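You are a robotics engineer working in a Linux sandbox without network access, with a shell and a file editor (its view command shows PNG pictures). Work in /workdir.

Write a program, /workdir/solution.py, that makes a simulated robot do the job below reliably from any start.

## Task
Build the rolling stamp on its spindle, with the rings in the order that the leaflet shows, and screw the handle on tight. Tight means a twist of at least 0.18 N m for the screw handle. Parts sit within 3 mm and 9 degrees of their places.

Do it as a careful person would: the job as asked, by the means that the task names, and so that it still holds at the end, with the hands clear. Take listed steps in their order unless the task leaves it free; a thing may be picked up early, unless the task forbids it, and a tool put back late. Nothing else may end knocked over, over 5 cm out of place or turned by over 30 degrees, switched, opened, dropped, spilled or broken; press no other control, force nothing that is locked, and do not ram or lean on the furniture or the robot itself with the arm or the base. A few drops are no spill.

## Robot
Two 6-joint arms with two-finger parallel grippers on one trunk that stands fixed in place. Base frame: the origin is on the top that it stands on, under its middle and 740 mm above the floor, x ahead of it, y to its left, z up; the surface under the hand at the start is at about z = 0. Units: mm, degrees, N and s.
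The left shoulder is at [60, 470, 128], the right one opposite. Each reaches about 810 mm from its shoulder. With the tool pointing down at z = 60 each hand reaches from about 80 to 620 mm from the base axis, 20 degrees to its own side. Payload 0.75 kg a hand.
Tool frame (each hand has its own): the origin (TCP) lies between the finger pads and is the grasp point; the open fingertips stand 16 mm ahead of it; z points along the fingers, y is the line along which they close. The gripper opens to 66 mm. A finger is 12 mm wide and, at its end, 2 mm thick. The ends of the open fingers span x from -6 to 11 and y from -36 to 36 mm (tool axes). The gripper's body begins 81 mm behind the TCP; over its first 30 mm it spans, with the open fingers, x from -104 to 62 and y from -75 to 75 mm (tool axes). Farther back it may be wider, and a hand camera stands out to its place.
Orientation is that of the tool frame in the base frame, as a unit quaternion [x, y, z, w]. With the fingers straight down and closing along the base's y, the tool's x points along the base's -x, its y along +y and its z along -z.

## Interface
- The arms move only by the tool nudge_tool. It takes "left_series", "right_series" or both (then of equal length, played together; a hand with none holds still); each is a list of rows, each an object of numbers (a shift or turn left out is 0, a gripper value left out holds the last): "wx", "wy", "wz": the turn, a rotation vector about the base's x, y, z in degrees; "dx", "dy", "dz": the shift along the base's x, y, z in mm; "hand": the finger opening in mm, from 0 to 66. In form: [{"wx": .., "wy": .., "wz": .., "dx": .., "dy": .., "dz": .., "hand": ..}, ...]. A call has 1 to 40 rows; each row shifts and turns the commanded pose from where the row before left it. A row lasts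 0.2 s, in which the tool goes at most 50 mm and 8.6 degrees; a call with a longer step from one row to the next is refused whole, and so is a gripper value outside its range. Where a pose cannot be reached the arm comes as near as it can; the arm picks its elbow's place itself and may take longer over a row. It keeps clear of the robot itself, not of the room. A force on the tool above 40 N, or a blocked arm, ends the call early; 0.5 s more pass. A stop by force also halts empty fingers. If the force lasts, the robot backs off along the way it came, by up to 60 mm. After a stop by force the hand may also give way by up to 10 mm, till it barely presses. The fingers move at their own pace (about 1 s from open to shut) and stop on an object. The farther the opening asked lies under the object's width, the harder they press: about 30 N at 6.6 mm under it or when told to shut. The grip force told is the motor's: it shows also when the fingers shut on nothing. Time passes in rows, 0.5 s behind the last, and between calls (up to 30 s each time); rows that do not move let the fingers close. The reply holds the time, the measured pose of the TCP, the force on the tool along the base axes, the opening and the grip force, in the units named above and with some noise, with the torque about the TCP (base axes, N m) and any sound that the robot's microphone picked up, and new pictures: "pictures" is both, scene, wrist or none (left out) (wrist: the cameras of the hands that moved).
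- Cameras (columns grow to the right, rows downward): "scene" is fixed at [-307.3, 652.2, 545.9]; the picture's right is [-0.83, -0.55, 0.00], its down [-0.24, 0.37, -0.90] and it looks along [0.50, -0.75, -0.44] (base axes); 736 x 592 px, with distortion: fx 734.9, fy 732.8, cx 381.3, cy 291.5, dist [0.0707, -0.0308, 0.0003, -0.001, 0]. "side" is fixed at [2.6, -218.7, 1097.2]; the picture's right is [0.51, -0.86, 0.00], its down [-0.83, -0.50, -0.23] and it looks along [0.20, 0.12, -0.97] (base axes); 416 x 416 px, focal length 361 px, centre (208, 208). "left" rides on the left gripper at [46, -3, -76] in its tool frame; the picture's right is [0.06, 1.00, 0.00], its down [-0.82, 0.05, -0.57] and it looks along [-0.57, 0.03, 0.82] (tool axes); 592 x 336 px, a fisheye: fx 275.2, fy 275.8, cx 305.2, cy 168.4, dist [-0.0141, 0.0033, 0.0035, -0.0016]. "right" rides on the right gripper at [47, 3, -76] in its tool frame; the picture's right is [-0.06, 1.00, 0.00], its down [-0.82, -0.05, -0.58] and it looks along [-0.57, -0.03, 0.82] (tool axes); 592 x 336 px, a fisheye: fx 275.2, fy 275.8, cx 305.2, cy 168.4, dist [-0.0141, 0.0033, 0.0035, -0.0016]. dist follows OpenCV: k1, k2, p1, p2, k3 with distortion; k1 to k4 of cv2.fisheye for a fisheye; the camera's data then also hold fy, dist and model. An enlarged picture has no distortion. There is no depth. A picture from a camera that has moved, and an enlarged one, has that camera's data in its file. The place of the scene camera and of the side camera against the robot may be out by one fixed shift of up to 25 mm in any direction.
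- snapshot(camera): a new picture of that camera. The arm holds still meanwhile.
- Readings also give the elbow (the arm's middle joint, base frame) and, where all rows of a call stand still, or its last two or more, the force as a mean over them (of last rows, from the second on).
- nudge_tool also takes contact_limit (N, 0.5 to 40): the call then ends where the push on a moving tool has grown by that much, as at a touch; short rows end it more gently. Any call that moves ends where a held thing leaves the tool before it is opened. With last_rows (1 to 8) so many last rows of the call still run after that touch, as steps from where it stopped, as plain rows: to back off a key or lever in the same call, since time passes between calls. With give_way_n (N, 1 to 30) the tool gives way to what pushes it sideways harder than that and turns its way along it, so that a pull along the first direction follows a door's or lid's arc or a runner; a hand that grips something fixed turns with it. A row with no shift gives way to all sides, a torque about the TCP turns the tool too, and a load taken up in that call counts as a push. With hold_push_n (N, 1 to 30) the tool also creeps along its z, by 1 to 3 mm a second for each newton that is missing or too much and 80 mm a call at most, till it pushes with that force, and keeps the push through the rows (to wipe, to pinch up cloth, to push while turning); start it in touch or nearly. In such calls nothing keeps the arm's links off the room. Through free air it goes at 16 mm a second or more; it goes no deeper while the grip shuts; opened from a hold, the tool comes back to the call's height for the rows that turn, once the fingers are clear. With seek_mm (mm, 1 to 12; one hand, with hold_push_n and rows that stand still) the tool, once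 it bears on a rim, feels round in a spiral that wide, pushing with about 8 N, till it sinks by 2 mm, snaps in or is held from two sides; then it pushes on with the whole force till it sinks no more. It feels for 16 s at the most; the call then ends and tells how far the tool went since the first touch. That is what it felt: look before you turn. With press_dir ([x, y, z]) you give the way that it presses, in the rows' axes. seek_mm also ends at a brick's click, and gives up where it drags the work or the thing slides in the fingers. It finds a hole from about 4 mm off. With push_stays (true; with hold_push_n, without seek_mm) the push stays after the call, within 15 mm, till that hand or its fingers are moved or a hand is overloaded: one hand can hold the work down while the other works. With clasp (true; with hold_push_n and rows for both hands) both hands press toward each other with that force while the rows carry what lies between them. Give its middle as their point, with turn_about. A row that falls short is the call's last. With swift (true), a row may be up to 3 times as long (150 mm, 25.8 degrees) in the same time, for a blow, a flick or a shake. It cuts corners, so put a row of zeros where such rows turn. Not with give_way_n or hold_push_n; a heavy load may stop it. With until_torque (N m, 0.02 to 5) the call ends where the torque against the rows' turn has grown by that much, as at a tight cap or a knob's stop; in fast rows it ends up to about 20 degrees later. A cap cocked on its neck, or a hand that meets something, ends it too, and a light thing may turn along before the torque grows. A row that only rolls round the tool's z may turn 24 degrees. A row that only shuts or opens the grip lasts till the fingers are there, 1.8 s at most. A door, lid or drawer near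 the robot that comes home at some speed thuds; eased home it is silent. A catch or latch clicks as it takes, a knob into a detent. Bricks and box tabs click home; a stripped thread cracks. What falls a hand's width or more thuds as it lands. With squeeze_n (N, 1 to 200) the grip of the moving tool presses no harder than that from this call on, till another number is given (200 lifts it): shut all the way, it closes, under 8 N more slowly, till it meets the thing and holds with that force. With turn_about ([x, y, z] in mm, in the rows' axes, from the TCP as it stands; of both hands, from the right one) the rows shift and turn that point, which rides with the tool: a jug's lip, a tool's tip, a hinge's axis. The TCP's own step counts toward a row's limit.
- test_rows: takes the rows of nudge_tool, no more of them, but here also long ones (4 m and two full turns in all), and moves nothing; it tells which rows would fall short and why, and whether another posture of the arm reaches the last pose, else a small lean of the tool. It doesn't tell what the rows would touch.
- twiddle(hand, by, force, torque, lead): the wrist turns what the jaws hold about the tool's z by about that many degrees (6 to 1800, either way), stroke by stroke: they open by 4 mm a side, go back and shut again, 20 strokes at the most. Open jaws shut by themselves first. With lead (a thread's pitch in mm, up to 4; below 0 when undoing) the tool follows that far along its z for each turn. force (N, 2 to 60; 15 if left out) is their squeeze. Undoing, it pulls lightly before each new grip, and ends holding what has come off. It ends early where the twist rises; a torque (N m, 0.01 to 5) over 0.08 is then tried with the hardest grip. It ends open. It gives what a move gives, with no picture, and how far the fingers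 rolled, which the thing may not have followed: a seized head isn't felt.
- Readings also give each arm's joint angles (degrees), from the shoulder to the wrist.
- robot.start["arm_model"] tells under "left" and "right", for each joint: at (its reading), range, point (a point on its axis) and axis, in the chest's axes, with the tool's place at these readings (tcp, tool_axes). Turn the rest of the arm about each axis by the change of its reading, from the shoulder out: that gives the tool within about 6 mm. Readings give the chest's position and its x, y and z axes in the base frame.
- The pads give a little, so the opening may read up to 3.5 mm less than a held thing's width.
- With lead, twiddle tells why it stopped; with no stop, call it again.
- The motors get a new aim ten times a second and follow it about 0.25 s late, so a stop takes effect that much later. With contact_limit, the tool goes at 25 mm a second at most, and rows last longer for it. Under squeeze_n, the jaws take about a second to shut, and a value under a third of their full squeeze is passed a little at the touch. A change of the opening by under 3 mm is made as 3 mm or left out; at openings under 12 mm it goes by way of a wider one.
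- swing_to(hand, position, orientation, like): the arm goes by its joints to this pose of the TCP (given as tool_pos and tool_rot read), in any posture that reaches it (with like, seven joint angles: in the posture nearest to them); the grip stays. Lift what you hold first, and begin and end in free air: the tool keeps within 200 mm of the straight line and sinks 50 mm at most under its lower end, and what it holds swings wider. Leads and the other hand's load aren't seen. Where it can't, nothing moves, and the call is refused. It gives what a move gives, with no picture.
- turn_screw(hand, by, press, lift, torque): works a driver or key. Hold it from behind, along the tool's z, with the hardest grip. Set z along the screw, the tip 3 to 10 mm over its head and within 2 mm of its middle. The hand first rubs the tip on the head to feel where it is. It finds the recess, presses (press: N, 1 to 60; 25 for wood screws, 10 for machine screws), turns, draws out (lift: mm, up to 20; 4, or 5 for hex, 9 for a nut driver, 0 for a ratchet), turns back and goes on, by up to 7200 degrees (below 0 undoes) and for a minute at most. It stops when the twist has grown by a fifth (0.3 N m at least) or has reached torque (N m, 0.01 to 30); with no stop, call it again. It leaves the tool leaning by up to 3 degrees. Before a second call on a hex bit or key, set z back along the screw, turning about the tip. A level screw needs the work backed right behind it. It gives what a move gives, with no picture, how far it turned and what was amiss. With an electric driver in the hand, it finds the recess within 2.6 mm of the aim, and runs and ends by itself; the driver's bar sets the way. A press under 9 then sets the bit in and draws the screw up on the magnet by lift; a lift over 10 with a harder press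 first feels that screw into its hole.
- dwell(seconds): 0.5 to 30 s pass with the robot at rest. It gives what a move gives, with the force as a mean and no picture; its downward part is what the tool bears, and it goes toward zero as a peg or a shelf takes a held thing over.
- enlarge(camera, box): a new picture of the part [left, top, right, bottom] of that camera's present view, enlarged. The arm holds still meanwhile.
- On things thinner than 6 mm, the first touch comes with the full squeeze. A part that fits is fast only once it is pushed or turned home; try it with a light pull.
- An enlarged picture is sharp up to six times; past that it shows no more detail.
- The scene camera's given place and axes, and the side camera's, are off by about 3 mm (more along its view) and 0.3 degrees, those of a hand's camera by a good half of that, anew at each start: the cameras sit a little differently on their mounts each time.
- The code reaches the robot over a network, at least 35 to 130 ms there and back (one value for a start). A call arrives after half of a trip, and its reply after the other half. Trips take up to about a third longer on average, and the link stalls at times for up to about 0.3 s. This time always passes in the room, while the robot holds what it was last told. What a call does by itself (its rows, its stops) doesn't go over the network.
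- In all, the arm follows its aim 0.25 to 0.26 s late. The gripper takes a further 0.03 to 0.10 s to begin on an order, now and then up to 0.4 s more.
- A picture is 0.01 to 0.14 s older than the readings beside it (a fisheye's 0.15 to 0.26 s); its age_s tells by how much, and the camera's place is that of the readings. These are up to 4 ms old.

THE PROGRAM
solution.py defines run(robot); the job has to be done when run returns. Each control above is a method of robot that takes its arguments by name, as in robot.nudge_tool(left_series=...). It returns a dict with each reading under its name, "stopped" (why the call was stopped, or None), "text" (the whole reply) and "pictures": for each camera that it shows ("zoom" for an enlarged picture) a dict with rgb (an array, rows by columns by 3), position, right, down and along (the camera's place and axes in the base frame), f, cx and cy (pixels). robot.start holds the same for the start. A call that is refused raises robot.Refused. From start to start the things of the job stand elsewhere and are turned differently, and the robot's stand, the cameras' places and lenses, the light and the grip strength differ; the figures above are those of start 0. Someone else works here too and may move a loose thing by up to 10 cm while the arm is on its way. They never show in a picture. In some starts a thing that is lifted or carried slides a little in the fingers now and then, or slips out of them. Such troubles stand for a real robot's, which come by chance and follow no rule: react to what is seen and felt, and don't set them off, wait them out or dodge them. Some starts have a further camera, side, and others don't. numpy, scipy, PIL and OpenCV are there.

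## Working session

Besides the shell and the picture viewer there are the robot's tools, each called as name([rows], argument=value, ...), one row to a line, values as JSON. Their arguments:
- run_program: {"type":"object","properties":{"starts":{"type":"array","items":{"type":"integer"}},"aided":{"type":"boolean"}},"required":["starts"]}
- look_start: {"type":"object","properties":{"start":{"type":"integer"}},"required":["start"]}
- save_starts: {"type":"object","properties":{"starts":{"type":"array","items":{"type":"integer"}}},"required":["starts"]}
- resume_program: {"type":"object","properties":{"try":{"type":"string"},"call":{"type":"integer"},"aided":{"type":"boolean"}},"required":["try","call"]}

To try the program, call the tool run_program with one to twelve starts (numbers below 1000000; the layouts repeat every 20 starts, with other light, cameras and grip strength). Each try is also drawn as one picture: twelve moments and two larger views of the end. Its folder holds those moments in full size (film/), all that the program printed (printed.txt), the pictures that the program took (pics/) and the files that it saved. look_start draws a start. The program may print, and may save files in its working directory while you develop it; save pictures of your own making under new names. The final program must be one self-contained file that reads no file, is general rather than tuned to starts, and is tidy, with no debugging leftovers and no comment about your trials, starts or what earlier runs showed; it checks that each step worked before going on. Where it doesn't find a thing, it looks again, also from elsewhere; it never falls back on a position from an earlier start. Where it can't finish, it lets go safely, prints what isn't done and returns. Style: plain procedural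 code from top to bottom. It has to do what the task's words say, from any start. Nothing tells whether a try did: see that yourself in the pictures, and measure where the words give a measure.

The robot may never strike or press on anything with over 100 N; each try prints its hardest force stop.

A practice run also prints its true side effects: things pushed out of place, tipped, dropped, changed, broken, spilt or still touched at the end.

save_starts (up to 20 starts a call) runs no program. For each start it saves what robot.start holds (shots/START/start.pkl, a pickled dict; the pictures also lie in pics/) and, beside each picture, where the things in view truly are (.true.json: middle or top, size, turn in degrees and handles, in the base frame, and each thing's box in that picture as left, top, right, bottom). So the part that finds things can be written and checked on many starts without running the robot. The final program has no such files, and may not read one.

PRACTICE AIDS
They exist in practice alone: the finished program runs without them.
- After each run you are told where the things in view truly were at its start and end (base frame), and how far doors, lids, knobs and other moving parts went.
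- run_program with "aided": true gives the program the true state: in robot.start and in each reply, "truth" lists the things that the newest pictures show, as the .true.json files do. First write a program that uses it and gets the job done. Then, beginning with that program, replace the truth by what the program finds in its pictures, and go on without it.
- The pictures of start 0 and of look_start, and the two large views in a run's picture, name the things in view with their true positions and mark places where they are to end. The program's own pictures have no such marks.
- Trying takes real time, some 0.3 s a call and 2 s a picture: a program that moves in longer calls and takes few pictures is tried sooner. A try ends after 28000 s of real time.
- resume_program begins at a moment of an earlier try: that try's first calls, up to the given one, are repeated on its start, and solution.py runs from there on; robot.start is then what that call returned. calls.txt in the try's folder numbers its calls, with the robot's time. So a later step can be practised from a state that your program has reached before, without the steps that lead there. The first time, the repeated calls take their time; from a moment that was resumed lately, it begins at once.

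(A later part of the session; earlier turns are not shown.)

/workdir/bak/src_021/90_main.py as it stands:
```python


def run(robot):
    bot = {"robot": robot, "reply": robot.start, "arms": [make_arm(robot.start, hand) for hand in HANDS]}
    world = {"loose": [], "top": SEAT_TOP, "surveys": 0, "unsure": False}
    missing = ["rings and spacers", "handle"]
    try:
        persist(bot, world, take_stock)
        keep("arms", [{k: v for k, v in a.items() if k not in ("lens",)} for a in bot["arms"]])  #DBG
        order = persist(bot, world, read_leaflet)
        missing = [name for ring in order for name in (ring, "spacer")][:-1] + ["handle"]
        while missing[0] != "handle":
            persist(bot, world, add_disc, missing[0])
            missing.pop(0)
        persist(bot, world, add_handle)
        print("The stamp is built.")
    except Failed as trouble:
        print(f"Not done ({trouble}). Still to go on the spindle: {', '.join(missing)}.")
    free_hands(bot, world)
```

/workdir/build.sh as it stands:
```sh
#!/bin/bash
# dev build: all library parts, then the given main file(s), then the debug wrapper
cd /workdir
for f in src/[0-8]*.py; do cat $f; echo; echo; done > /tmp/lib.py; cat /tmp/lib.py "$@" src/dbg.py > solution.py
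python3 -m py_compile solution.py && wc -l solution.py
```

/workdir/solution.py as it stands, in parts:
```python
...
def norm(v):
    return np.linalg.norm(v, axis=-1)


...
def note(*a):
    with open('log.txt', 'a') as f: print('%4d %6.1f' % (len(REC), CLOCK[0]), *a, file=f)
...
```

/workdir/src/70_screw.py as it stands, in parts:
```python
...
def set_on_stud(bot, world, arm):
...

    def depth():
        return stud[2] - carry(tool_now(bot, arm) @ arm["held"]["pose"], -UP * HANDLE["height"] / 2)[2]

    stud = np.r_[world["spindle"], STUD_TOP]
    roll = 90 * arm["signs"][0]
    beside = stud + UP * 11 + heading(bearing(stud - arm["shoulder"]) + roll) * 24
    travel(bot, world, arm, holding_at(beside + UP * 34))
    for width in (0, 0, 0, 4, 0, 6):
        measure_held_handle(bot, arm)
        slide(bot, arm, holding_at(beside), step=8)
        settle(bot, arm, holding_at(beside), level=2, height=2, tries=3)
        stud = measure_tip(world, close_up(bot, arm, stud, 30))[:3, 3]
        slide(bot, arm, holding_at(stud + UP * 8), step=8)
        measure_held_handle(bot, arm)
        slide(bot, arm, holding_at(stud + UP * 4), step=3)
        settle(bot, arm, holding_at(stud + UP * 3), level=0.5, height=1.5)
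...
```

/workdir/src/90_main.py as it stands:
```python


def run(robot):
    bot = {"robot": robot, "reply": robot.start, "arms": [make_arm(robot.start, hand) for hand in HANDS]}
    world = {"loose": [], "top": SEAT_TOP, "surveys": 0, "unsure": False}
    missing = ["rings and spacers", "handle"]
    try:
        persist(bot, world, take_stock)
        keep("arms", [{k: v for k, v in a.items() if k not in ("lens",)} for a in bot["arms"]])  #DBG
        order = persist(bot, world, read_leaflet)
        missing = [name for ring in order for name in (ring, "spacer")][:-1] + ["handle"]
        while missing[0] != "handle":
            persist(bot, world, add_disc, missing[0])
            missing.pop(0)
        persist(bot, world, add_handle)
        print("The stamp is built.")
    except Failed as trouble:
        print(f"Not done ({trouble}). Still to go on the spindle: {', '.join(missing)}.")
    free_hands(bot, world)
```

run_program(starts=[303,309,311,312,313,314,315,316,317,319,306,301])

```text
start 303: the program ran to its end; ended at 812 s after 488 calls; force stops 0; side effects: none; picture: runs/022_start303/film.png
truly, at the start (base frame, mm): red stamp ring middle [235.0, 255.0, 16.0], turned -90.0 degrees; white spacer middle [155.0, -120.0, 13.0], turned 90.0 degrees; blue stamp ring middle [155.0, 160.0, 16.0], turned -73.0 degrees; white spacer middle [155.0, -215.0, 13.0], turned 90.0 degrees; yellow stamp ring middle [379.0, 288.0, 16.0], turned -116.0 degrees; white spacer middle [235.0, -120.0, 13.0], turned 90.0 degrees; green stamp ring middle [235.0, 160.0, 16.0], turned -39.0 degrees; white spacer middle [98.0, -227.0, 10.0], turned 28.0 degrees; orange stamp ring middle [142.0, 314.0, 16.0], turned 115.0 degrees; white spacer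 middle [336.0, 69.0, 13.0], turned 20.0 degrees; purple stamp ring middle [342.0, 163.0, 16.0], turned -91.0 degrees; screw handle middle [367.0, -245.0, 27.0], turned -3.0 degrees; stamp spindle middle [225.0, 20.0, 114.0], turned -90.0 degrees; rolling stamp work board middle [265.0, 20.0, 25.0], turned -90.0 degrees; rolling stamp leaflet middle [547.0, 3.0, 133.0], turned -91.0 degrees
truly, at the end (base frame, mm): red stamp ring middle [225.0, 20.0, 86.0], turned 146.0 degrees; white spacer middle [225.0, 20.0, 97.0], turned 107.0 degrees; blue stamp ring middle [225.0, 20.0, 108.0], turned -94.0 degrees; white spacer middle [225.0, 20.0, 141.0], turned -34.0 degrees; yellow stamp ring middle [225.0, 20.0, 130.0], turned -32.0 degrees; white spacer middle [226.0, 20.0, 119.0], turned 68.0 degrees; green stamp ring middle [225.0, 20.0, 152.0], turned 86.0 degrees; white spacer middle [225.0, 20.0, 185.0], turned -60.0 degrees; orange stamp ring middle [225.0, 20.0, 174.0], turned -154.0 degrees; white spacer middle [225.0, 20.0, 163.0], turned 97.0 degrees; purple stamp ring middle [225.0, 20.0, 196.0], turned 23.0 degrees; screw handle middle [225.0, 20.0, 236.0], turned 27.0 degrees
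The handle is tight, with 0.36 N m.
The stamp is built.

start 309: the program ran to its end; ended at 788 s after 469 calls; force stops 0; side effects: none; picture: runs/022_start309/film.png
truly, at the start (base frame, mm): red stamp ring middle [285.0, 205.0, 16.0], turned -90.0 degrees; white spacer middle [205.0, -170.0, 13.0], turned 90.0 degrees; blue stamp ring middle [205.0, 110.0, 16.0], turned -73.0 degrees; white spacer middle [139.0, -182.0, 9.0], turned 165.0 degrees; yellow stamp ring middle [416.0, 242.0, 16.0], turned 90.0 degrees; white spacer middle [285.0, -170.0, 13.0], turned 90.0 degrees; green stamp ring middle [285.0, 110.0, 16.0], turned -39.0 degrees; white spacer middle [34.0, -162.0, 4.0], turned -52.0 degrees; orange stamp ring middle [205.0, 205.0, 16.0], turned -22.0 degrees; white spacer middle [439.0, -134.0, 13.0], turned 158.0 degrees; purple stamp ring middle [441.0, 67.0, 16.0], turned 54.0 degrees; screw handle middle [357.0, -292.0, 27.0], turned 135.0 degrees; stamp spindle middle [275.0, -30.0, 114.0], turned -90.0 degrees; rolling stamp work board middle [315.0, -30.0, 25.0], turned -90.0 degrees; rolling stamp leaflet middle [590.0, -30.0, 133.0], turned -90.0 degrees
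truly, at the end (base frame, mm): red stamp ring middle [275.0, -30.0, 86.0], turned 28.0 degrees; white spacer middle [274.0, -30.0, 163.0], turned -154.0 degrees; blue stamp ring middle [275.0, -30.0, 108.0], turned -93.0 degrees; white spacer middle [275.0, -30.0, 119.0], turned 41.0 degrees; yellow stamp ring middle [275.0, -30.0, 130.0], turned -92.0 degrees; white spacer middle [275.0, -30.0, 141.0], turned -32.0 degrees; green stamp ring middle [275.0, -30.0, 152.0], turned -33.0 degrees; white spacer middle [275.0, -30.0, 97.0], turned -17.0 degrees; orange stamp ring middle [275.0, -30.0, 174.0], turned -153.0 degrees; white spacer middle [275.0, -30.0, 185.0], turned -106.0 degrees; purple stamp ring middle [275.0, -30.0, 196.0], turned -34.0 degrees; screw handle middle [275.0, -30.0, 236.0], turned -16.0 degrees
The handle is tight, with 0.38 N m.
The stamp is built.

start 311: the program ran to its end; ended at 808 s after 474 calls; force stops 0; side effects: none; picture: runs/022_start311/film.png
truly, at the start (base frame, mm): red stamp ring middle [285.0, 205.0, 16.0], turned -90.0 degrees; white spacer middle [205.0, -170.0, 13.0], turned 90.0 degrees; blue stamp ring middle [205.0, 110.0, 16.0], turned -73.0 degrees; white spacer middle [131.0, -248.0, 4.0], turned -46.0 degrees; yellow stamp ring middle [385.0, 196.0, 16.0], turned 175.0 degrees; white spacer middle [285.0, -170.0, 13.0], turned 90.0 degrees; green stamp ring middle [285.0, 110.0, 16.0], turned -39.0 degrees; white spacer middle [285.0, -265.0, 13.0], turned 90.0 degrees; orange stamp ring middle [205.0, 205.0, 16.0], turned -22.0 degrees; white spacer middle [445.0, 12.0, 13.0], turned -107.0 degrees; purple stamp ring middle [434.0, 105.0, 16.0], turned -102.0 degrees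; screw handle middle [423.0, -311.0, 27.0], turned 19.0 degrees; stamp spindle middle [275.0, -30.0, 114.0], turned -90.0 degrees; rolling stamp work board middle [315.0, -30.0, 25.0], turned -90.0 degrees; rolling stamp leaflet middle [592.0, -14.0, 133.0], turned -89.0 degrees
truly, at the end (base frame, mm): red stamp ring middle [275.0, -30.0, 86.0], turned 27.0 degrees; white spacer middle [275.0, -30.0, 163.0], turned -35.0 degrees; blue stamp ring middle [275.0, -30.0, 108.0], turned -95.0 degrees; white spacer middle [275.0, -29.0, 185.0], turned -170.0 degrees; yellow stamp ring middle [275.0, -30.0, 130.0], turned -95.0 degrees; white spacer middle [276.0, -30.0, 141.0], turned -34.0 degrees; green stamp ring middle [275.0, -30.0, 152.0], turned -35.0 degrees; white spacer middle [275.0, -30.0, 119.0], turned -13.0 degrees; orange stamp ring middle [275.0, -30.0, 174.0], turned 85.0 degrees; white spacer middle [275.0, -30.0, 97.0], turned -89.0 degrees; purple stamp ring middle [275.0, -30.0, 196.0], turned -95.0 degrees; screw handle middle [275.0, -30.0, 236.0], turned 89.0 degrees; stamp spindle middle [275.0, -30.0, 114.0], turned -93.0 degrees
The handle is tight, with 0.38 N m.
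The stamp is built.

start 312: the program ran to its end; ended at 861 s after 519 calls; force stops 0; side effects: none; picture: runs/022_start312/film.png
truly, at the start (base frame, mm): red stamp ring middle [235.0, 255.0, 16.0], turned -90.0 degrees; white spacer middle [155.0, -120.0, 13.0], turned 90.0 degrees; blue stamp ring middle [155.0, 160.0, 16.0], turned -73.0 degrees; white spacer middle [131.0, -216.0, 13.0], turned -91.0 degrees; yellow stamp ring middle [358.0, 299.0, 16.0], turned 68.0 degrees; white spacer middle [235.0, -120.0, 13.0], turned 90.0 degrees; green stamp ring middle [235.0, 160.0, 16.0], turned -39.0 degrees; white spacer middle [43.0, -133.0, 4.0], turned -43.0 degrees; orange stamp ring middle [155.0, 255.0, 16.0], turned -22.0 degrees; white spacer middle [373.0, -181.0, 13.0], turned -53.0 degrees; purple stamp ring middle [340.0, 97.0, 16.0], turned -89.0 degrees; screw handle middle [242.0, -289.0, 22.0], turned -163.0 degrees; stamp spindle middle [225.0, 20.0, 114.0], turned -90.0 degrees; rolling stamp leaflet middle [543.0, 3.0, 133.0], turned -90.0 degrees; rolling stamp work board middle [265.0, 20.0, 25.0], turned -90.0 degrees
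truly, at the end (base frame, mm): red stamp ring middle [225.0, 20.0, 86.0], turned 149.0 degrees; white spacer middle [225.0, 20.0, 141.0], turned 106.0 degrees; blue stamp ring middle [225.0, 20.0, 108.0], turned -94.0 degrees; white spacer middle [226.0, 20.0, 163.0], turned 145.0 degrees; yellow stamp ring middle [225.0, 20.0, 130.0], turned 146.0 degrees; white spacer middle [224.0, 20.0, 97.0], turned 68.0 degrees; green stamp ring middle [225.0, 20.0, 152.0], turned 85.0 degrees; white spacer middle [225.0, 19.0, 185.0], turned 173.0 degrees; orange stamp ring middle [225.0, 20.0, 174.0], turned 85.0 degrees; white spacer middle [225.0, 20.0, 119.0], turned 103.0 degrees; purple stamp ring middle [225.0, 20.0, 196.0], turned 25.0 degrees; screw handle middle [225.0, 20.0, 236.0], turned -23.0 degrees
The handle is tight, with 0.36 N m.
The stamp is built.

start 313: the program ran to its end; ended at 795 s after 478 calls; force stops 0; side effects: none; picture: runs/022_start313/film.png
truly, at the start (base frame, mm): red stamp ring middle [335.0, 155.0, 16.0], turned -90.0 degrees; white spacer middle [255.0, -220.0, 13.0], turned 90.0 degrees; blue stamp ring middle [255.0, 60.0, 16.0], turned -73.0 degrees; white spacer middle [112.0, -257.0, 4.0], turned 153.0 degrees; yellow stamp ring middle [493.0, 153.0, 16.0], turned 13.0 degrees; white spacer middle [335.0, -220.0, 13.0], turned 90.0 degrees; green stamp ring middle [335.0, 60.0, 16.0], turned -39.0 degrees; white spacer middle [340.0, -348.0, 13.0], turned -53.0 degrees; orange stamp ring middle [233.0, 217.0, 16.0], turned -168.0 degrees; white spacer middle [501.0, 53.0, 13.0], turned 144.0 degrees; purple stamp ring middle [488.0, -63.0, 16.0], turned 67.0 degrees; screw handle middle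 [419.0, -366.0, 27.0], turned -86.0 degrees; stamp spindle middle [325.0, -80.0, 114.0], turned -90.0 degrees; rolling stamp work board middle [365.0, -80.0, 25.0], turned -90.0 degrees; rolling stamp leaflet middle [645.0, -93.0, 133.0], turned -89.0 degrees
truly, at the end (base frame, mm): red stamp ring middle [325.0, -80.0, 86.0], turned 27.0 degrees; white spacer middle [325.0, -79.0, 97.0], turned -32.0 degrees; blue stamp ring middle [325.0, -80.0, 108.0], turned -34.0 degrees; white spacer middle [325.0, -80.0, 163.0], turned 9.0 degrees; yellow stamp ring middle [325.0, -80.0, 130.0], turned -93.0 degrees; white spacer middle [325.0, -81.0, 119.0], turned -31.0 degrees; green stamp ring middle [325.0, -80.0, 152.0], turned -34.0 degrees; white spacer middle [325.0, -80.0, 141.0], turned -135.0 degrees; orange stamp ring middle [325.0, -80.0, 174.0], turned -95.0 degrees; white spacer middle [325.0, -80.0, 185.0], turned 79.0 degrees; purple stamp ring middle [325.0, -80.0, 196.0], turned 86.0 degrees; screw handle middle [325.0, -80.0, 236.0], turned -87.0 degrees; stamp spindle middle [325.0, -80.0, 114.0], turned -93.0 degrees; rolling stamp work board middle [365.0, -80.0, 25.0], turned -90.0 degrees
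The handle is tight, with 0.43 N m.
The stamp is built.

start 314: the program ran to its end; ended at 814 s after 493 calls; force stops 0; side effects: none; picture: runs/022_start314/film.png
truly, at the start (base frame, mm): red stamp ring middle [235.0, 255.0, 16.0], turned -90.0 degrees; white spacer middle [155.0, -120.0, 13.0], turned 90.0 degrees; blue stamp ring middle [155.0, 160.0, 16.0], turned -73.0 degrees; white spacer middle [189.0, -229.0, 13.0], turned -80.0 degrees; yellow stamp ring middle [324.0, 356.0, 14.0], turned 164.0 degrees; white spacer middle [235.0, -120.0, 13.0], turned 90.0 degrees; green stamp ring middle [235.0, 160.0, 16.0], turned -39.0 degrees; white spacer middle [-27.0, -91.0, 4.0], turned -86.0 degrees; orange stamp ring middle [170.0, 333.0, 16.0], turned 135.0 degrees; white spacer middle [371.0, 78.0, 13.0], turned -156.0 degrees; purple stamp ring middle [393.0, 148.0, 16.0], turned -67.0 degrees; screw handle middle [299.0, -304.0, 24.0], turned 142.0 degrees; stamp spindle middle [225.0, 20.0, 114.0], turned -90.0 degrees; rolling stamp work board middle [265.0, 20.0, 25.0], turned -90.0 degrees; rolling stamp leaflet middle [545.0, 37.0, 133.0], turned -90.0 degrees
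truly, at the end (base frame, mm): red stamp ring middle [224.0, 20.0, 86.0], turned 146.0 degrees; white spacer middle [225.0, 20.0, 119.0], turned 106.0 degrees; blue stamp ring middle [225.0, 20.0, 108.0], turned -93.0 degrees; white spacer middle [224.0, 20.0, 163.0], turned 176.0 degrees; yellow stamp ring middle [225.0, 20.0, 130.0], turned -34.0 degrees; white spacer middle [225.0, 20.0, 141.0], turned -35.0 degrees; green stamp ring middle [225.0, 20.0, 152.0], turned 86.0 degrees; white spacer middle [225.0, 19.0, 185.0], turned -50.0 degrees; orange stamp ring middle [225.0, 20.0, 174.0], turned -155.0 degrees; white spacer middle [225.0, 20.0, 97.0], turned -144.0 degrees; purple stamp ring middle [225.0, 20.0, 196.0], turned 145.0 degrees; screw handle middle [225.0, 20.0, 236.0], turned 17.0 degrees
The handle is tight, with 0.36 N m.
The stamp is built.

start 315: the program ran to its end; ended at 772 s after 444 calls; force stops 0; side effects: none; picture: runs/022_start315/film.png
truly, at the start (base frame, mm): red stamp ring middle [235.0, 255.0, 16.0], turned -90.0 degrees; white spacer middle [155.0, -120.0, 13.0], turned 90.0 degrees; blue stamp ring middle [155.0, 160.0, 16.0], turned -73.0 degrees; white spacer middle [38.0, -226.0, 4.0], turned 76.0 degrees; yellow stamp ring middle [382.0, 257.0, 16.0], turned -45.0 degrees; white spacer middle [235.0, -120.0, 13.0], turned 90.0 degrees; green stamp ring middle [235.0, 160.0, 16.0], turned -39.0 degrees; white spacer middle [146.0, -239.0, 13.0], turned 130.0 degrees; orange stamp ring middle [131.0, 304.0, 16.0], turned 100.0 degrees; white spacer middle [410.0, -66.0, 13.0], turned -85.0 degrees; purple stamp ring middle [383.0, 153.0, 16.0], turned 113.0 degrees; screw handle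 middle [334.0, -297.0, 24.0], turned -164.0 degrees; stamp spindle middle [225.0, 20.0, 114.0], turned -90.0 degrees; rolling stamp work board middle [265.0, 20.0, 25.0], turned -90.0 degrees; rolling stamp leaflet middle [540.0, 20.0, 133.0], turned -90.0 degrees
truly, at the end (base frame, mm): red stamp ring middle [225.0, 20.0, 86.0], turned 146.0 degrees; white spacer middle [225.0, 20.0, 97.0], turned 106.0 degrees; blue stamp ring middle [225.0, 20.0, 108.0], turned -93.0 degrees; white spacer middle [224.0, 20.0, 141.0], turned -75.0 degrees; yellow stamp ring middle [225.0, 20.0, 130.0], turned -154.0 degrees; white spacer middle [226.0, 20.0, 119.0], turned -36.0 degrees; green stamp ring middle [225.0, 20.0, 152.0], turned 86.0 degrees; white spacer middle [225.0, 20.0, 163.0], turned 6.0 degrees; orange stamp ring middle [225.0, 20.0, 174.0], turned -154.0 degrees; white spacer middle [225.0, 20.0, 185.0], turned -3.0 degrees; purple stamp ring middle [225.0, 20.0, 196.0], turned -35.0 degrees; screw handle middle [225.0, 20.0, 236.0], turned 97.0 degrees
The handle is tight, with 0.36 N m.
The stamp is built.

start 316: the program ran to its end; ended at 874 s after 537 calls; force stops 0; side effects: none; picture: runs/022_start316/film.png
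truly, at the start (base frame, mm): red stamp ring middle [235.0, 255.0, 16.0], turned -90.0 degrees; white spacer middle [155.0, -120.0, 13.0], turned 90.0 degrees; blue stamp ring middle [155.0, 160.0, 16.0], turned -73.0 degrees; white spacer middle [50.0, -198.0, 4.0], turned -116.0 degrees; yellow stamp ring middle [315.0, 255.0, 16.0], turned -56.0 degrees; white spacer middle [235.0, -120.0, 13.0], turned 90.0 degrees; green stamp ring middle [235.0, 160.0, 16.0], turned -39.0 degrees; white spacer middle [213.0, -235.0, 13.0], turned 125.0 degrees; orange stamp ring middle [170.0, 306.0, 16.0], turned -177.0 degrees; white spacer middle [375.0, -75.0, 13.0], turned -156.0 degrees; purple stamp ring middle [397.0, -144.0, 16.0], turned 19.0 degrees; screw handle middle [384.0, -272.0, 27.0], turned 176.0 degrees; stamp spindle middle [225.0, 20.0, 114.0], turned -90.0 degrees; rolling stamp work board middle [265.0, 20.0, 25.0], turned -90.0 degrees; rolling stamp leaflet middle [540.0, 20.0, 133.0], turned -90.0 degrees
truly, at the end (base frame, mm): red stamp ring middle [225.0, 20.0, 86.0], turned 147.0 degrees; white spacer middle [225.0, 20.0, 119.0], turned 108.0 degrees; blue stamp ring middle [225.0, 20.0, 108.0], turned -93.0 degrees; white spacer middle [225.0, 20.0, 185.0], turned 101.0 degrees; yellow stamp ring middle [225.0, 20.0, 130.0], turned 28.0 degrees; white spacer middle [225.0, 20.0, 141.0], turned -34.0 degrees; green stamp ring middle [225.0, 20.0, 152.0], turned 87.0 degrees; white spacer middle [225.0, 20.0, 163.0], turned 22.0 degrees; orange stamp ring middle [225.0, 20.0, 174.0], turned -93.0 degrees; white spacer middle [225.0, 21.0, 97.0], turned -159.0 degrees; purple stamp ring middle [225.0, 20.0, 196.0], turned 147.0 degrees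; screw handle middle [225.0, 20.0, 236.0], turned 27.0 degrees
The handle is tight, with 0.42 N m.
The stamp is built.

start 317: the program ran to its end; ended at 811 s after 450 calls; force stops 0; side effects: none; picture: runs/022_start317/film.png
truly, at the start (base frame, mm): red stamp ring middle [235.0, 205.0, 16.0], turned -90.0 degrees; white spacer middle [51.0, -178.0, 4.0], turned 8.0 degrees; blue stamp ring middle [155.0, 110.0, 16.0], turned -73.0 degrees; white spacer middle [155.0, -265.0, 13.0], turned 90.0 degrees; yellow stamp ring middle [337.0, 262.0, 16.0], turned -33.0 degrees; white spacer middle [235.0, -170.0, 13.0], turned 90.0 degrees; green stamp ring middle [235.0, 110.0, 16.0], turned -39.0 degrees; white spacer middle [235.0, -265.0, 13.0], turned 90.0 degrees; orange stamp ring middle [155.0, 205.0, 16.0], turned -22.0 degrees; white spacer middle [315.0, -170.0, 13.0], turned 90.0 degrees; purple stamp ring middle [371.0, 77.0, 16.0], turned 45.0 degrees; screw handle middle [313.0, -341.0, 22.0], turned -165.0 degrees; stamp spindle middle [225.0, -30.0, 114.0], turned -90.0 degrees; rolling stamp work board middle [265.0, -30.0, 25.0], turned -90.0 degrees; rolling stamp leaflet middle [545.0, -56.0, 133.0], turned -90.0 degrees
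truly, at the end (base frame, mm): red stamp ring middle [225.0, -30.0, 86.0], turned 26.0 degrees; white spacer middle [225.0, -30.0, 119.0], turned 104.0 degrees; blue stamp ring middle [225.0, -30.0, 108.0], turned 26.0 degrees; white spacer middle [225.0, -29.0, 185.0], turned -152.0 degrees; yellow stamp ring middle [225.0, -30.0, 130.0], turned 26.0 degrees; white spacer middle [225.0, -30.0, 97.0], turned -35.0 degrees; green stamp ring middle [225.0, -30.0, 152.0], turned 85.0 degrees; white spacer middle [226.0, -30.0, 163.0], turned -135.0 degrees; orange stamp ring middle [225.0, -30.0, 174.0], turned -155.0 degrees; white spacer middle [225.0, -30.0, 141.0], turned -131.0 degrees; purple stamp ring middle [225.0, -30.0, 196.0], turned 25.0 degrees; screw handle middle [225.0, -30.0, 236.0], turned -17.0 degrees
The handle is tight, with 0.37 N m.
The stamp is built.

start 319: the program ran to its end; ended at 746 s after 446 calls; force stops 0; side effects: none; picture: runs/022_start319/film.png
truly, at the start (base frame, mm): red stamp ring middle [335.0, 155.0, 16.0], turned -90.0 degrees; white spacer middle [255.0, -220.0, 13.0], turned 90.0 degrees; blue stamp ring middle [255.0, 60.0, 16.0], turned -73.0 degrees; white spacer middle [133.0, -201.0, 4.0], turned 135.0 degrees; yellow stamp ring middle [375.0, 241.0, 16.0], turned 128.0 degrees; white spacer middle [335.0, -220.0, 13.0], turned 90.0 degrees; green stamp ring middle [335.0, 60.0, 16.0], turned -39.0 degrees; white spacer middle [335.0, -315.0, 13.0], turned 90.0 degrees; orange stamp ring middle [255.0, 155.0, 16.0], turned -22.0 degrees; white spacer middle [484.0, -109.0, 13.0], turned 179.0 degrees; purple stamp ring middle [456.0, 93.0, 16.0], turned 86.0 degrees; screw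 handle middle [422.0, -341.0, 27.0], turned -131.0 degrees; stamp spindle middle [325.0, -80.0, 114.0], turned -90.0 degrees; rolling stamp work board middle [365.0, -80.0, 25.0], turned -90.0 degrees; rolling stamp leaflet middle [640.0, -81.0, 133.0], turned -91.0 degrees
truly, at the end (base frame, mm): red stamp ring middle [326.0, -80.0, 86.0], turned -154.0 degrees; white spacer middle [325.0, -80.0, 141.0], turned -155.0 degrees; blue stamp ring middle [325.0, -80.0, 108.0], turned -34.0 degrees; white spacer middle [325.0, -81.0, 119.0], turned -130.0 degrees; yellow stamp ring middle [325.0, -80.0, 130.0], turned -154.0 degrees; white spacer middle [326.0, -81.0, 97.0], turned -34.0 degrees; green stamp ring middle [325.0, -80.0, 152.0], turned -34.0 degrees; white spacer middle [325.0, -80.0, 185.0], turned -133.0 degrees; orange stamp ring middle [325.0, -80.0, 174.0], turned -35.0 degrees; white spacer middle [325.0, -80.0, 163.0], turned -147.0 degrees; purple stamp ring middle [325.0, -80.0, 196.0], turned 27.0 degrees; screw handle middle [325.0, -80.0, 236.0], turned 93.0 degrees; stamp spindle middle [325.0, -80.0, 114.0], turned -93.0 degrees; rolling stamp work board middle [365.0, -80.0, 25.0], turned -90.0 degrees
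The handle is tight, with 0.39 N m.
The stamp is built.

start 306: the program ran to its end; ended at 861 s after 486 calls; force stops 0; side effects: none; picture: runs/022_start306/film.png
truly, at the start (base frame, mm): red stamp ring middle [335.0, 255.0, 16.0], turned -90.0 degrees; white spacer middle [255.0, -120.0, 13.0], turned 90.0 degrees; blue stamp ring middle [266.0, 329.0, 16.0], turned -19.0 degrees; white spacer middle [161.0, -218.0, 4.0], turned 39.0 degrees; yellow stamp ring middle [424.0, 317.0, 16.0], turned -14.0 degrees; white spacer middle [335.0, -120.0, 13.0], turned 90.0 degrees; green stamp ring middle [335.0, 160.0, 16.0], turned -39.0 degrees; white spacer middle [365.0, -246.0, 13.0], turned 46.0 degrees; orange stamp ring middle [132.0, 306.0, 7.0], turned 116.0 degrees; white spacer middle [476.0, 62.0, 13.0], turned 130.0 degrees; purple stamp ring middle [467.0, 162.0, 16.0], turned 102.0 degrees; screw handle middle [442.0, -243.0, 27.0], turned -91.0 degrees; stamp spindle middle [325.0, 20.0, 114.0], turned -90.0 degrees; rolling stamp work board middle [365.0, 20.0, 25.0], turned -90.0 degrees; rolling stamp leaflet middle [641.0, -52.0, 133.0], turned -89.0 degrees
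truly, at the end (base frame, mm): red stamp ring middle [325.0, 20.0, 86.0], turned 146.0 degrees; white spacer middle [326.0, 20.0, 97.0], turned 107.0 degrees; blue stamp ring middle [325.0, 20.0, 108.0], turned 86.0 degrees; white spacer middle [325.0, 19.0, 141.0], turned -87.0 degrees; yellow stamp ring middle [325.0, 20.0, 130.0], turned 25.0 degrees; white spacer middle [326.0, 19.0, 163.0], turned 5.0 degrees; green stamp ring middle [325.0, 20.0, 152.0], turned 85.0 degrees; white spacer middle [325.0, 19.0, 185.0], turned 142.0 degrees; orange stamp ring middle [325.0, 20.0, 174.0], turned -154.0 degrees; white spacer middle [326.0, 20.0, 119.0], turned 126.0 degrees; purple stamp ring middle [325.0, 20.0, 196.0], turned 146.0 degrees; screw handle middle [325.0, 20.0, 236.0], turned 165.0 degrees
The handle is tight, with 0.45 N m.
The stamp is built.

start 301: the program ran to its end; ended at 800 s after 458 calls; force stops 0; side effects: none; picture: runs/022_start301/film.png
truly, at the start (base frame, mm): red stamp ring middle [235.0, 205.0, 16.0], turned -90.0 degrees; white spacer middle [155.0, -170.0, 13.0], turned 90.0 degrees; blue stamp ring middle [155.0, 110.0, 16.0], turned -73.0 degrees; white spacer middle [141.0, -266.0, 13.0], turned 67.0 degrees; yellow stamp ring middle [357.0, 259.0, 16.0], turned 19.0 degrees; white spacer middle [48.0, -143.0, 4.0], turned -133.0 degrees; green stamp ring middle [235.0, 110.0, 16.0], turned -39.0 degrees; white spacer middle [235.0, -265.0, 13.0], turned 90.0 degrees; orange stamp ring middle [153.0, 261.0, 16.0], turned -105.0 degrees; white spacer middle [389.0, -206.0, 13.0], turned 45.0 degrees; purple stamp ring middle [379.0, -127.0, 16.0], turned 122.0 degrees; screw handle middle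 [252.0, -370.0, 23.0], turned -57.0 degrees; stamp spindle middle [225.0, -30.0, 114.0], turned -90.0 degrees; rolling stamp work board middle [265.0, -30.0, 25.0], turned -90.0 degrees; rolling stamp leaflet middle [540.0, -30.0, 133.0], turned -90.0 degrees
truly, at the end (base frame, mm): red stamp ring middle [225.0, -30.0, 86.0], turned 27.0 degrees; white spacer middle [225.0, -30.0, 163.0], turned -152.0 degrees; blue stamp ring middle [225.0, -30.0, 108.0], turned 27.0 degrees; white spacer middle [225.0, -31.0, 185.0], turned -57.0 degrees; yellow stamp ring middle [225.0, -30.0, 130.0], turned 86.0 degrees; white spacer middle [225.0, -31.0, 97.0], turned -117.0 degrees; green stamp ring middle [225.0, -30.0, 152.0], turned 87.0 degrees; white spacer middle [225.0, -30.0, 141.0], turned -134.0 degrees; orange stamp ring middle [225.0, -30.0, 174.0], turned 146.0 degrees; white spacer middle [225.0, -30.0, 119.0], turned -158.0 degrees; purple stamp ring middle [225.0, -30.0, 196.0], turned -94.0 degrees; screw handle middle [225.0, -30.0, 236.0], turned 48.0 degrees
The handle is tight, with 0.38 N m.
The stamp is built.
```

```bash
cd /workdir && mkdir -p bak/src_022 && cp src/* bak/src_022/ && python3 dev/stat.py "runs/022_*"; for r in runs/022_*; do grep -H -E "TROUBLE|new place|SOUND|STOP|sought" $r/log.txt | grep -v "torque grew" | cut -c9-150; done; grep -h -c lowered runs/022_*/log.txt | tr '\n' ' '
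```

```text
022_start301 close min 0.96 maxd 2.1 | held n11 min 0.86 d 4.9 r 1 | tip 0.71 d 1.3 | down n11 short 3.2 | seat 0.77 z 1.6 | hh 0.72 d 7.1 | flats n9 z -3.8 2.4 strokes 8
022_start303 close min 0.11 maxd 2.6 | held n11 min 0.86 d 2.3 r 1 | tip 0.60 d 1.5 | down n11 short 2.4 | seat 0.78 z 0.9 | hh 0.76 d 2.6 | flats n9 z -4.3 3.9 strokes 8
022_start306 close min 0.00 maxd 1.5 | held n11 min 0.84 d 2.0 r 1 | tip 0.65 d 1.2 | down n11 short 2.5 | seat 0.77 z 1.1 | hh 0.74 d 2.2 | flats n13 z -13.1 10.5 strokes 8
022_start309 close min 0.94 maxd 1.8 | held n11 min 0.91 d 2.9 r 1 | tip 0.67 d 1.2 | down n11 short 2.8 | seat 0.82 z 1.0 | hh 0.75 d 2.8 | flats n13 z -5.3 5.3 strokes 8
022_start311 close min 0.97 maxd 2.0 | held n11 min 0.89 d 3.8 r 1 | tip 0.75 d 1.2 | down n11 short 2.0 | seat 0.83 z 1.1 | hh 0.81 d 1.8 | flats n9 z -4.2 1.8 strokes 8
022_start312 close min 0.00 maxd 3.1 | held n11 min 0.88 d 1.8 r 2 | tip 0.43 d 1.4 | down n11 short 2.8 | seat 0.77 z 1.6 | hh 0.62 d 2.6 | flats n11 z -4.5 2.8 strokes 8
022_start313 close min 0.93 maxd 1.9 | held n12 min 0.94 d 6.6 r 4 | tip 0.61 d 1.6 | down n12 short 50.1 | seat 0.82 z 1.1 | hh 0.78 d 1.8 | flats n9 z -1.2 2.3 strokes 8
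022_start314 close min 0.97 maxd 2.0 | held n13 min 0.83 d 2.7 r 16 | tip 0.73 d 1.1 | down n12 short 29.9 | seat 0.73 z 1.1 | hh 0.77 d 2.2 | flats n9 z -3.0 2.9 strokes 8
022_start315 close min 0.96 maxd 1.5 | held n11 min 0.87 d 6.2 r 5 | tip 0.49 d 1.4 | down n11 short 2.3 | seat 0.62 z 1.0 | hh 0.79 d 2.1 | flats n11 z -4.3 3.2 strokes 8
022_start316 close min 0.95 maxd 1.6 | held n11 min 0.87 d 2.1 r 1 | tip 0.66 d 1.4 | down n11 short 2.9 | seat 0.78 z 1.2 | hh 0.74 d 2.1 | flats n9 z -1.0 2.2 strokes 8
022_start317 close min 0.96 maxd 1.3 | held n13 min 0.88 d 5.1 r 16 | tip 0.76 d 1.5 | down n12 short 52.9 | seat 0.78 z 1.0 | hh 0.73 d 2.9 | flats n9 z -2.9 3.6 strokes 8
022_start319 close min 0.05 maxd 2.2 | held n11 min 0.89 d 2.8 r 1 | tip 0.64 d 1.6 | down n11 short 1.4 | seat 0.80 z 1.1 | hh 0.70 d 3.1 | flats n10 z -4.8 2.7 strokes 8
_start303/log.txt: 321  489.1 new place spacer [  60.97 -157.12    1.67] 11.421327 1.0
_start306/log.txt: 131  234.1 new place spacer [361.51 -70.9   12.63] 2.5684059 1.0
_start312/log.txt:  61  131.5 new place red [302.8  252.78  19.61] 3.6580584 0.9351851851851852
_start313/log.txt: 279  437.1 STOP stopped in row 2 (left hand): the force on the tool changed by as much as was asked; the commanded pose now
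_start314/log.txt: 278  432.3 STOP stopped in row 10 (right hand): the force on the tool changed by as much as was asked; the commanded pose n
_start316/log.txt: 384  589.7 STOP stopped in row 3 (right hand): the force on the tool changed by as much as was asked; the commanded pose no
_start317/log.txt: 192  351.0 STOP stopped in row 9 (right hand): the force on the tool changed by as much as was asked; the commanded pose no
_start319/log.txt:  58  121.8 new place red [405.28 144.18  17.85] 5.538692 0.9722222222222222
1 1 1 1 1 4 1 1 1 4 1 1 
```

```bash
cd /workdir && for r in 312 316; do echo == $r; awk '/shut handle/{n++} n>=2' runs/022_start$r/log.txt | grep -v -E "flats|tighten|stroke" | cut -c1-135 | head -38; done
```

```text
== 312
 392  622.1 shut handle 25.2 [-0.43  0.4  -0.2 ]
 395  628.6 held handle 0.71 [0.08 0.56 1.56] [ 0.29 -0.38 -0.54] [-0.68  0.56 -5.74] [ 0.    0.01 -1.  ]
 398  635.6    settled 2 [ 0.33 -0.84 -0.63]
 399  635.6 tip 0.57 [-0.53 -0.35  0.03] [-0.06  0.02  0.2 ]
 401  637.1 held handle 0.67 [ 1.31 -0.79 -1.58] [ 0.21  1.8  -0.07] [ 0.63 -0.23 -7.32] [-0.03  0.01 -1.  ]
 407  644.9    settled 5 [ 0.01 -0.3  -1.42]
 408  647.0 lowered 0.2 [ 0.56 -0.61 -0.22] [5.3, -14.6, 17.7] 2.538593432783008
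 409  647.0 held handle 0.76 [ 0.05  0.11 -0.04] [-0.32 -0.17 -0.06] [ 0.68 -0.12 -7.37] [-0.03  0.   -1.  ]
 409  647.0 depth 0.2
 411  650.6 held handle 0.73 [-1.13  0.32  0.39] [-0.25 -1.17 -0.23] [-0.45  0.21 -6.98] [-0.01 -0.   -1.  ]
 414  656.1    settled 2 [-0.89 -0.38 -1.95]
 415  656.1 tip 0.43 [ 0.12  0.01 -0.01] [-0.02  0.04 -0.15]
 417  657.8 held handle 0.70 [-0.09 -0.14 -0.26] [0.17 0.16 0.62] [-0.54  0.07 -7.23] [-0.01  0.   -1.  ]
 428  669.4    unsettled [-0.16  0.57 -1.36]
 429  671.5 lowered 0.4 [-0.33  0.78 -0.36] [6.3, -16.9, 10.0] 0.9095782368814377
 430  671.5 held handle 0.69 [ 1.13  0.06 -0.19] [ 0.24  1.04 -0.33] [ 0.59  0.13 -7.42] [-0.03  0.01 -1.  ]
 430  671.5 depth 0.2
 432  675.5 held handle 0.62 [ 0.68 -0.23 -1.12] [-0.24 -6.25  0.28] [ 1.27 -0.11 -8.54] [ 0.08  0.   -1.  ]
 434  679.9    settled 1 [-0.05  0.69 -0.89]
 435  679.9 tip 0.56 [-0.21  0.02 -0.01] [-0.08 -0.07 -0.01]
 437  681.4 held handle 0.67 [-2.06  0.05  1.65] [0.65 4.62 0.57] [-0.79 -0.06 -6.89] [ 0.    0.01 -1.  ]
 448  692.5    unsettled [-0.13  0.6   2.54]
 449  695.0 lowered 0.4 [ 0.32 -0.14 -0.42] [6.2, -17.5, 9.9] 1.986277162853026
 450  695.0 held handle 0.72 [ 0.96 -0.22 -0.35] [-0.59  1.42 -0.64] [ 0.17 -0.28 -7.25] [-0.02  0.   -1.  ]
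 450  695.0 depth 0.0
 452  698.7 held handle 0.67 [-0.87  0.35  0.36] [ 0.33 -1.47  0.39] [-0.69  0.07 -6.89] [ 0.    0.01 -1.  ]
 453  702.0    settled 0 [ 0.57 -1.36 -1.68]
 454  702.0 tip 0.53 [-0.58 -0.37  0.  ] [-0.17  0.07 -0.12]
 456  703.5 held handle 0.71 [ 0.33 -0.13 -0.  ] [-0.56  0.48  0.1 ] [-0.36 -0.06 -6.89] [-0.01 -0.   -1.  ]
 459  708.0    settled 2 [ 0.05 -0.29 -1.28]
 460  710.2 lowered 7.0 [-0.35  0.58 -7.01] [6.9, -18.9, 7.5] 0.38846099086089253
 461  710.2 held handle 0.73 [ 0.83  0.38 -0.28] [ 0.03  1.03 -0.43] [ 0.47  0.32 -7.17] [-0.02  0.   -1.  ]
 461  710.2 depth 6.7
 503  840.0 STOP stopped in row 10 (left hand): the torque grew by the amount asked; the commanded pose is now the measured one
 516  854.9 on spindle 0.85 [-0.51 -1.4  -0.44] 0.4972733283548908
== 316
 396  615.5 shut handle 25.4 [-0.4  0.1 -0.9]
 399  621.7 held handle 0.78 [ 0.15  0.65 -0.55] [-0.02 -0.03  0.81] [-0.15  0.65 -7.49] [-0. -0. -1.]
 402  628.5    settled 2 [-0.2  -0.61 -0.84]
 403  628.5 tip 0.87 [-0.33 -0.88  0.14] [-0.   -0.08  0.26]
 405  630.0 held handle 0.79 [ 1.01  0.04 -0.1 ] [0.16 1.7  0.27] [ 0.86  0.69 -7.59] [-0.03  0.   -1.  ]
 414  640.4    settled 8 [ 0.25  0.06 -0.61]
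 415  642.6 lowered -0.2 [0.69 0.6  0.23] [5.4, -12.4, 15.4] 2.1423457209573247
 416  642.6 held handle 0.77 [-0.73 -0.11  0.18] [-0.12 -0.96 -0.33] [ 0.13  0.58 -7.41] [-0.02  0.   -1.  ]
 416  642.6 depth -0.1
 418  646.3 held handle 0.75 [ 0.05 -0.15 -0.12] [ 0.09 -0.31  0.13] [ 0.18  0.43 -7.53] [-0.01  0.   -1.  ]
 421  651.5    settled 2 [-0.47 -0.66 -0.39]
 422  651.5 tip 0.90 [-0.   -0.74  0.1 ] [ 0.01 -0.12  0.03]
 424  653.3 held handle 0.81 [ 0.45  0.01 -0.29] [-0.06  1.35  0.17] [ 0.63  0.44 -7.82] [-0.04  0.   -1.  ]
 435  664.7    unsettled [-1.87 -0.33  2.2 ]
 436  667.2 lowered -0.7 [ 0.93 -0.09  0.73] [4.4, -11.1, 17.7] 2.167310540615225
 437  667.2 held handle 0.80 [-0.63  0.21  0.51] [-0.04 -1.36 -0.44] [-0.01  0.64 -7.31] [-0.01  0.   -1.  ]
 437  667.2 depth -0.2
 439  671.1 held handle 0.76 [0.1  0.17 0.02] [0.11 0.04 0.34] [ 0.1   0.81 -7.29] [-0.01  0.   -1.  ]
 443  677.4    settled 3 [-0.75 -0.84 -1.53]
 444  677.4 tip 0.69 [ 0.48 -0.8  -0.02] [-0.18  0.06 -0.16]
 446  679.1 held handle 0.80 [-0.01 -0.31 -0.07] [-0.23 -0.09 -0.08] [ 0.09  0.51 -7.36] [-0.01 -0.   -1.  ]
 457  690.8    unsettled [ 1.09 -0.92 -2.9 ]
 458  692.8 lowered -0.3 [-0.86  0.28  0.33] [6.2, -14.2, 12.2] 0.7151073796143887
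 459  692.8 held handle 0.79 [ 0.45 -0.08 -0.41] [0.38 1.11 0.09] [ 0.54  0.43 -7.77] [-0.03  0.01 -1.  ]
 459  692.8 depth -0.7
 461  696.6 held handle 0.76 [-0.27 -0.05  0.5 ] [-0.37 -1.03 -1.07] [ 0.26  0.38 -7.27] [-0.01 -0.   -1.  ]
 463  700.8    settled 1 [-1.51 -0.91 -1.76]
 464  700.8 tip 0.66 [-0.06 -0.66  0.01] [-0.22  0.01 -0.15]
 466  702.5 held handle 0.74 [-0.1   0.25 -0.2 ] [0.16 0.01 0.84] [ 0.17  0.63 -7.46] [-0.01  0.   -1.  ]
 477  713.8    unsettled [ 1.26 -0.34 -0.38]
 478  715.9 lowered 5.9 [-1.43 -0.41 -5.86] [6.5, -14.0, 9.2] 0.9924839195946092
 479  715.9 held handle 0.77 [-0.51  0.1   0.13] [-0.27  0.82  0.07] [-0.34  0.73 -7.33] [-0.03 -0.   -1.  ]
 479  715.9 depth 6.0
 518  850.0 STOP stopped in row 11 (left hand): the torque grew by the amount asked; the commanded pose is now the measured one
 534  868.5 on spindle 0.91 [ 0.76 -0.46  0.19] 0.15683476500987031
```

```bash
cd /workdir && sed -i 's/for width in (0, 0, 0, 4, 0, 6):/for width in (0, 0, 0, 0, 4, 0, 0, 6):/' src/70_screw.py && cat > dev/inject.py <<'E'

# ---- test rig: lets go of the carried part now and then, to exercise the recovery
RATE = 0.07
class Dropper:
    def __init__(self, robot):
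        self.robot = robot; self.start = robot.start; self.Refused = robot.Refused; self.last = robot.start; self.n = 0
        self.rng = np.random.default_rng(int(abs(robot.start['left_wrist_force'][0] * 1e3 + robot.start['right_wrist_force'][1] * 1e5 + robot.start['left_tool_pos'][0] * 10)))
    def __getattr__(self, name):
        def f(**kw):
            hand = 'left' if 'left_series' in kw else 'right'
            rows = kw.get(hand + '_series', [])
            way = sum(np.linalg.norm([r.get(k, 0) for k in ('dx', 'dy', 'dz')]) for r in rows)
            opening = self.last[hand + '_opening']
            if name == 'nudge_tool' and way > 25 and 20 < opening < 55 and self.last[hand + '_grip_force'] > 8 and 'contact_limit' not in kw and self.n < 4 and self.rng.random() < RATE * (2.5 if opening < 31 else 1) * (1.5 if way > 100 else 0.7):
                k = int(self.rng.integers(1, len(rows))); self.n += 1
                part = [dict(r) for r in rows[:k + 2]]; part[k]['hand'] = min(opening + 9, 66)
                r = self.robot.nudge_tool(**{hand + '_series': part})
                note('DROP', hand, 'width', opening, 'at', r[hand + '_tool_pos'])
                print('test drop', opening, r[hand + '_tool_pos'])
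                r = dict(self.robot.nudge_tool(**{hand + '_series': [{'hand': 0.0}]})); r['stopped'] = 'the held thing left the tool'
            else:
                r = getattr(self.robot, name)(**kw)
            if 'clock' in r: self.last = r
            return r
        return f
_run2 = run
def run(robot): _run2(Dropper(robot))
E
./build.sh src/90_main.py && cat dev/inject.py >> solution.py && python3 -m py_compile solution.py
```

```text
1865 solution.py
```

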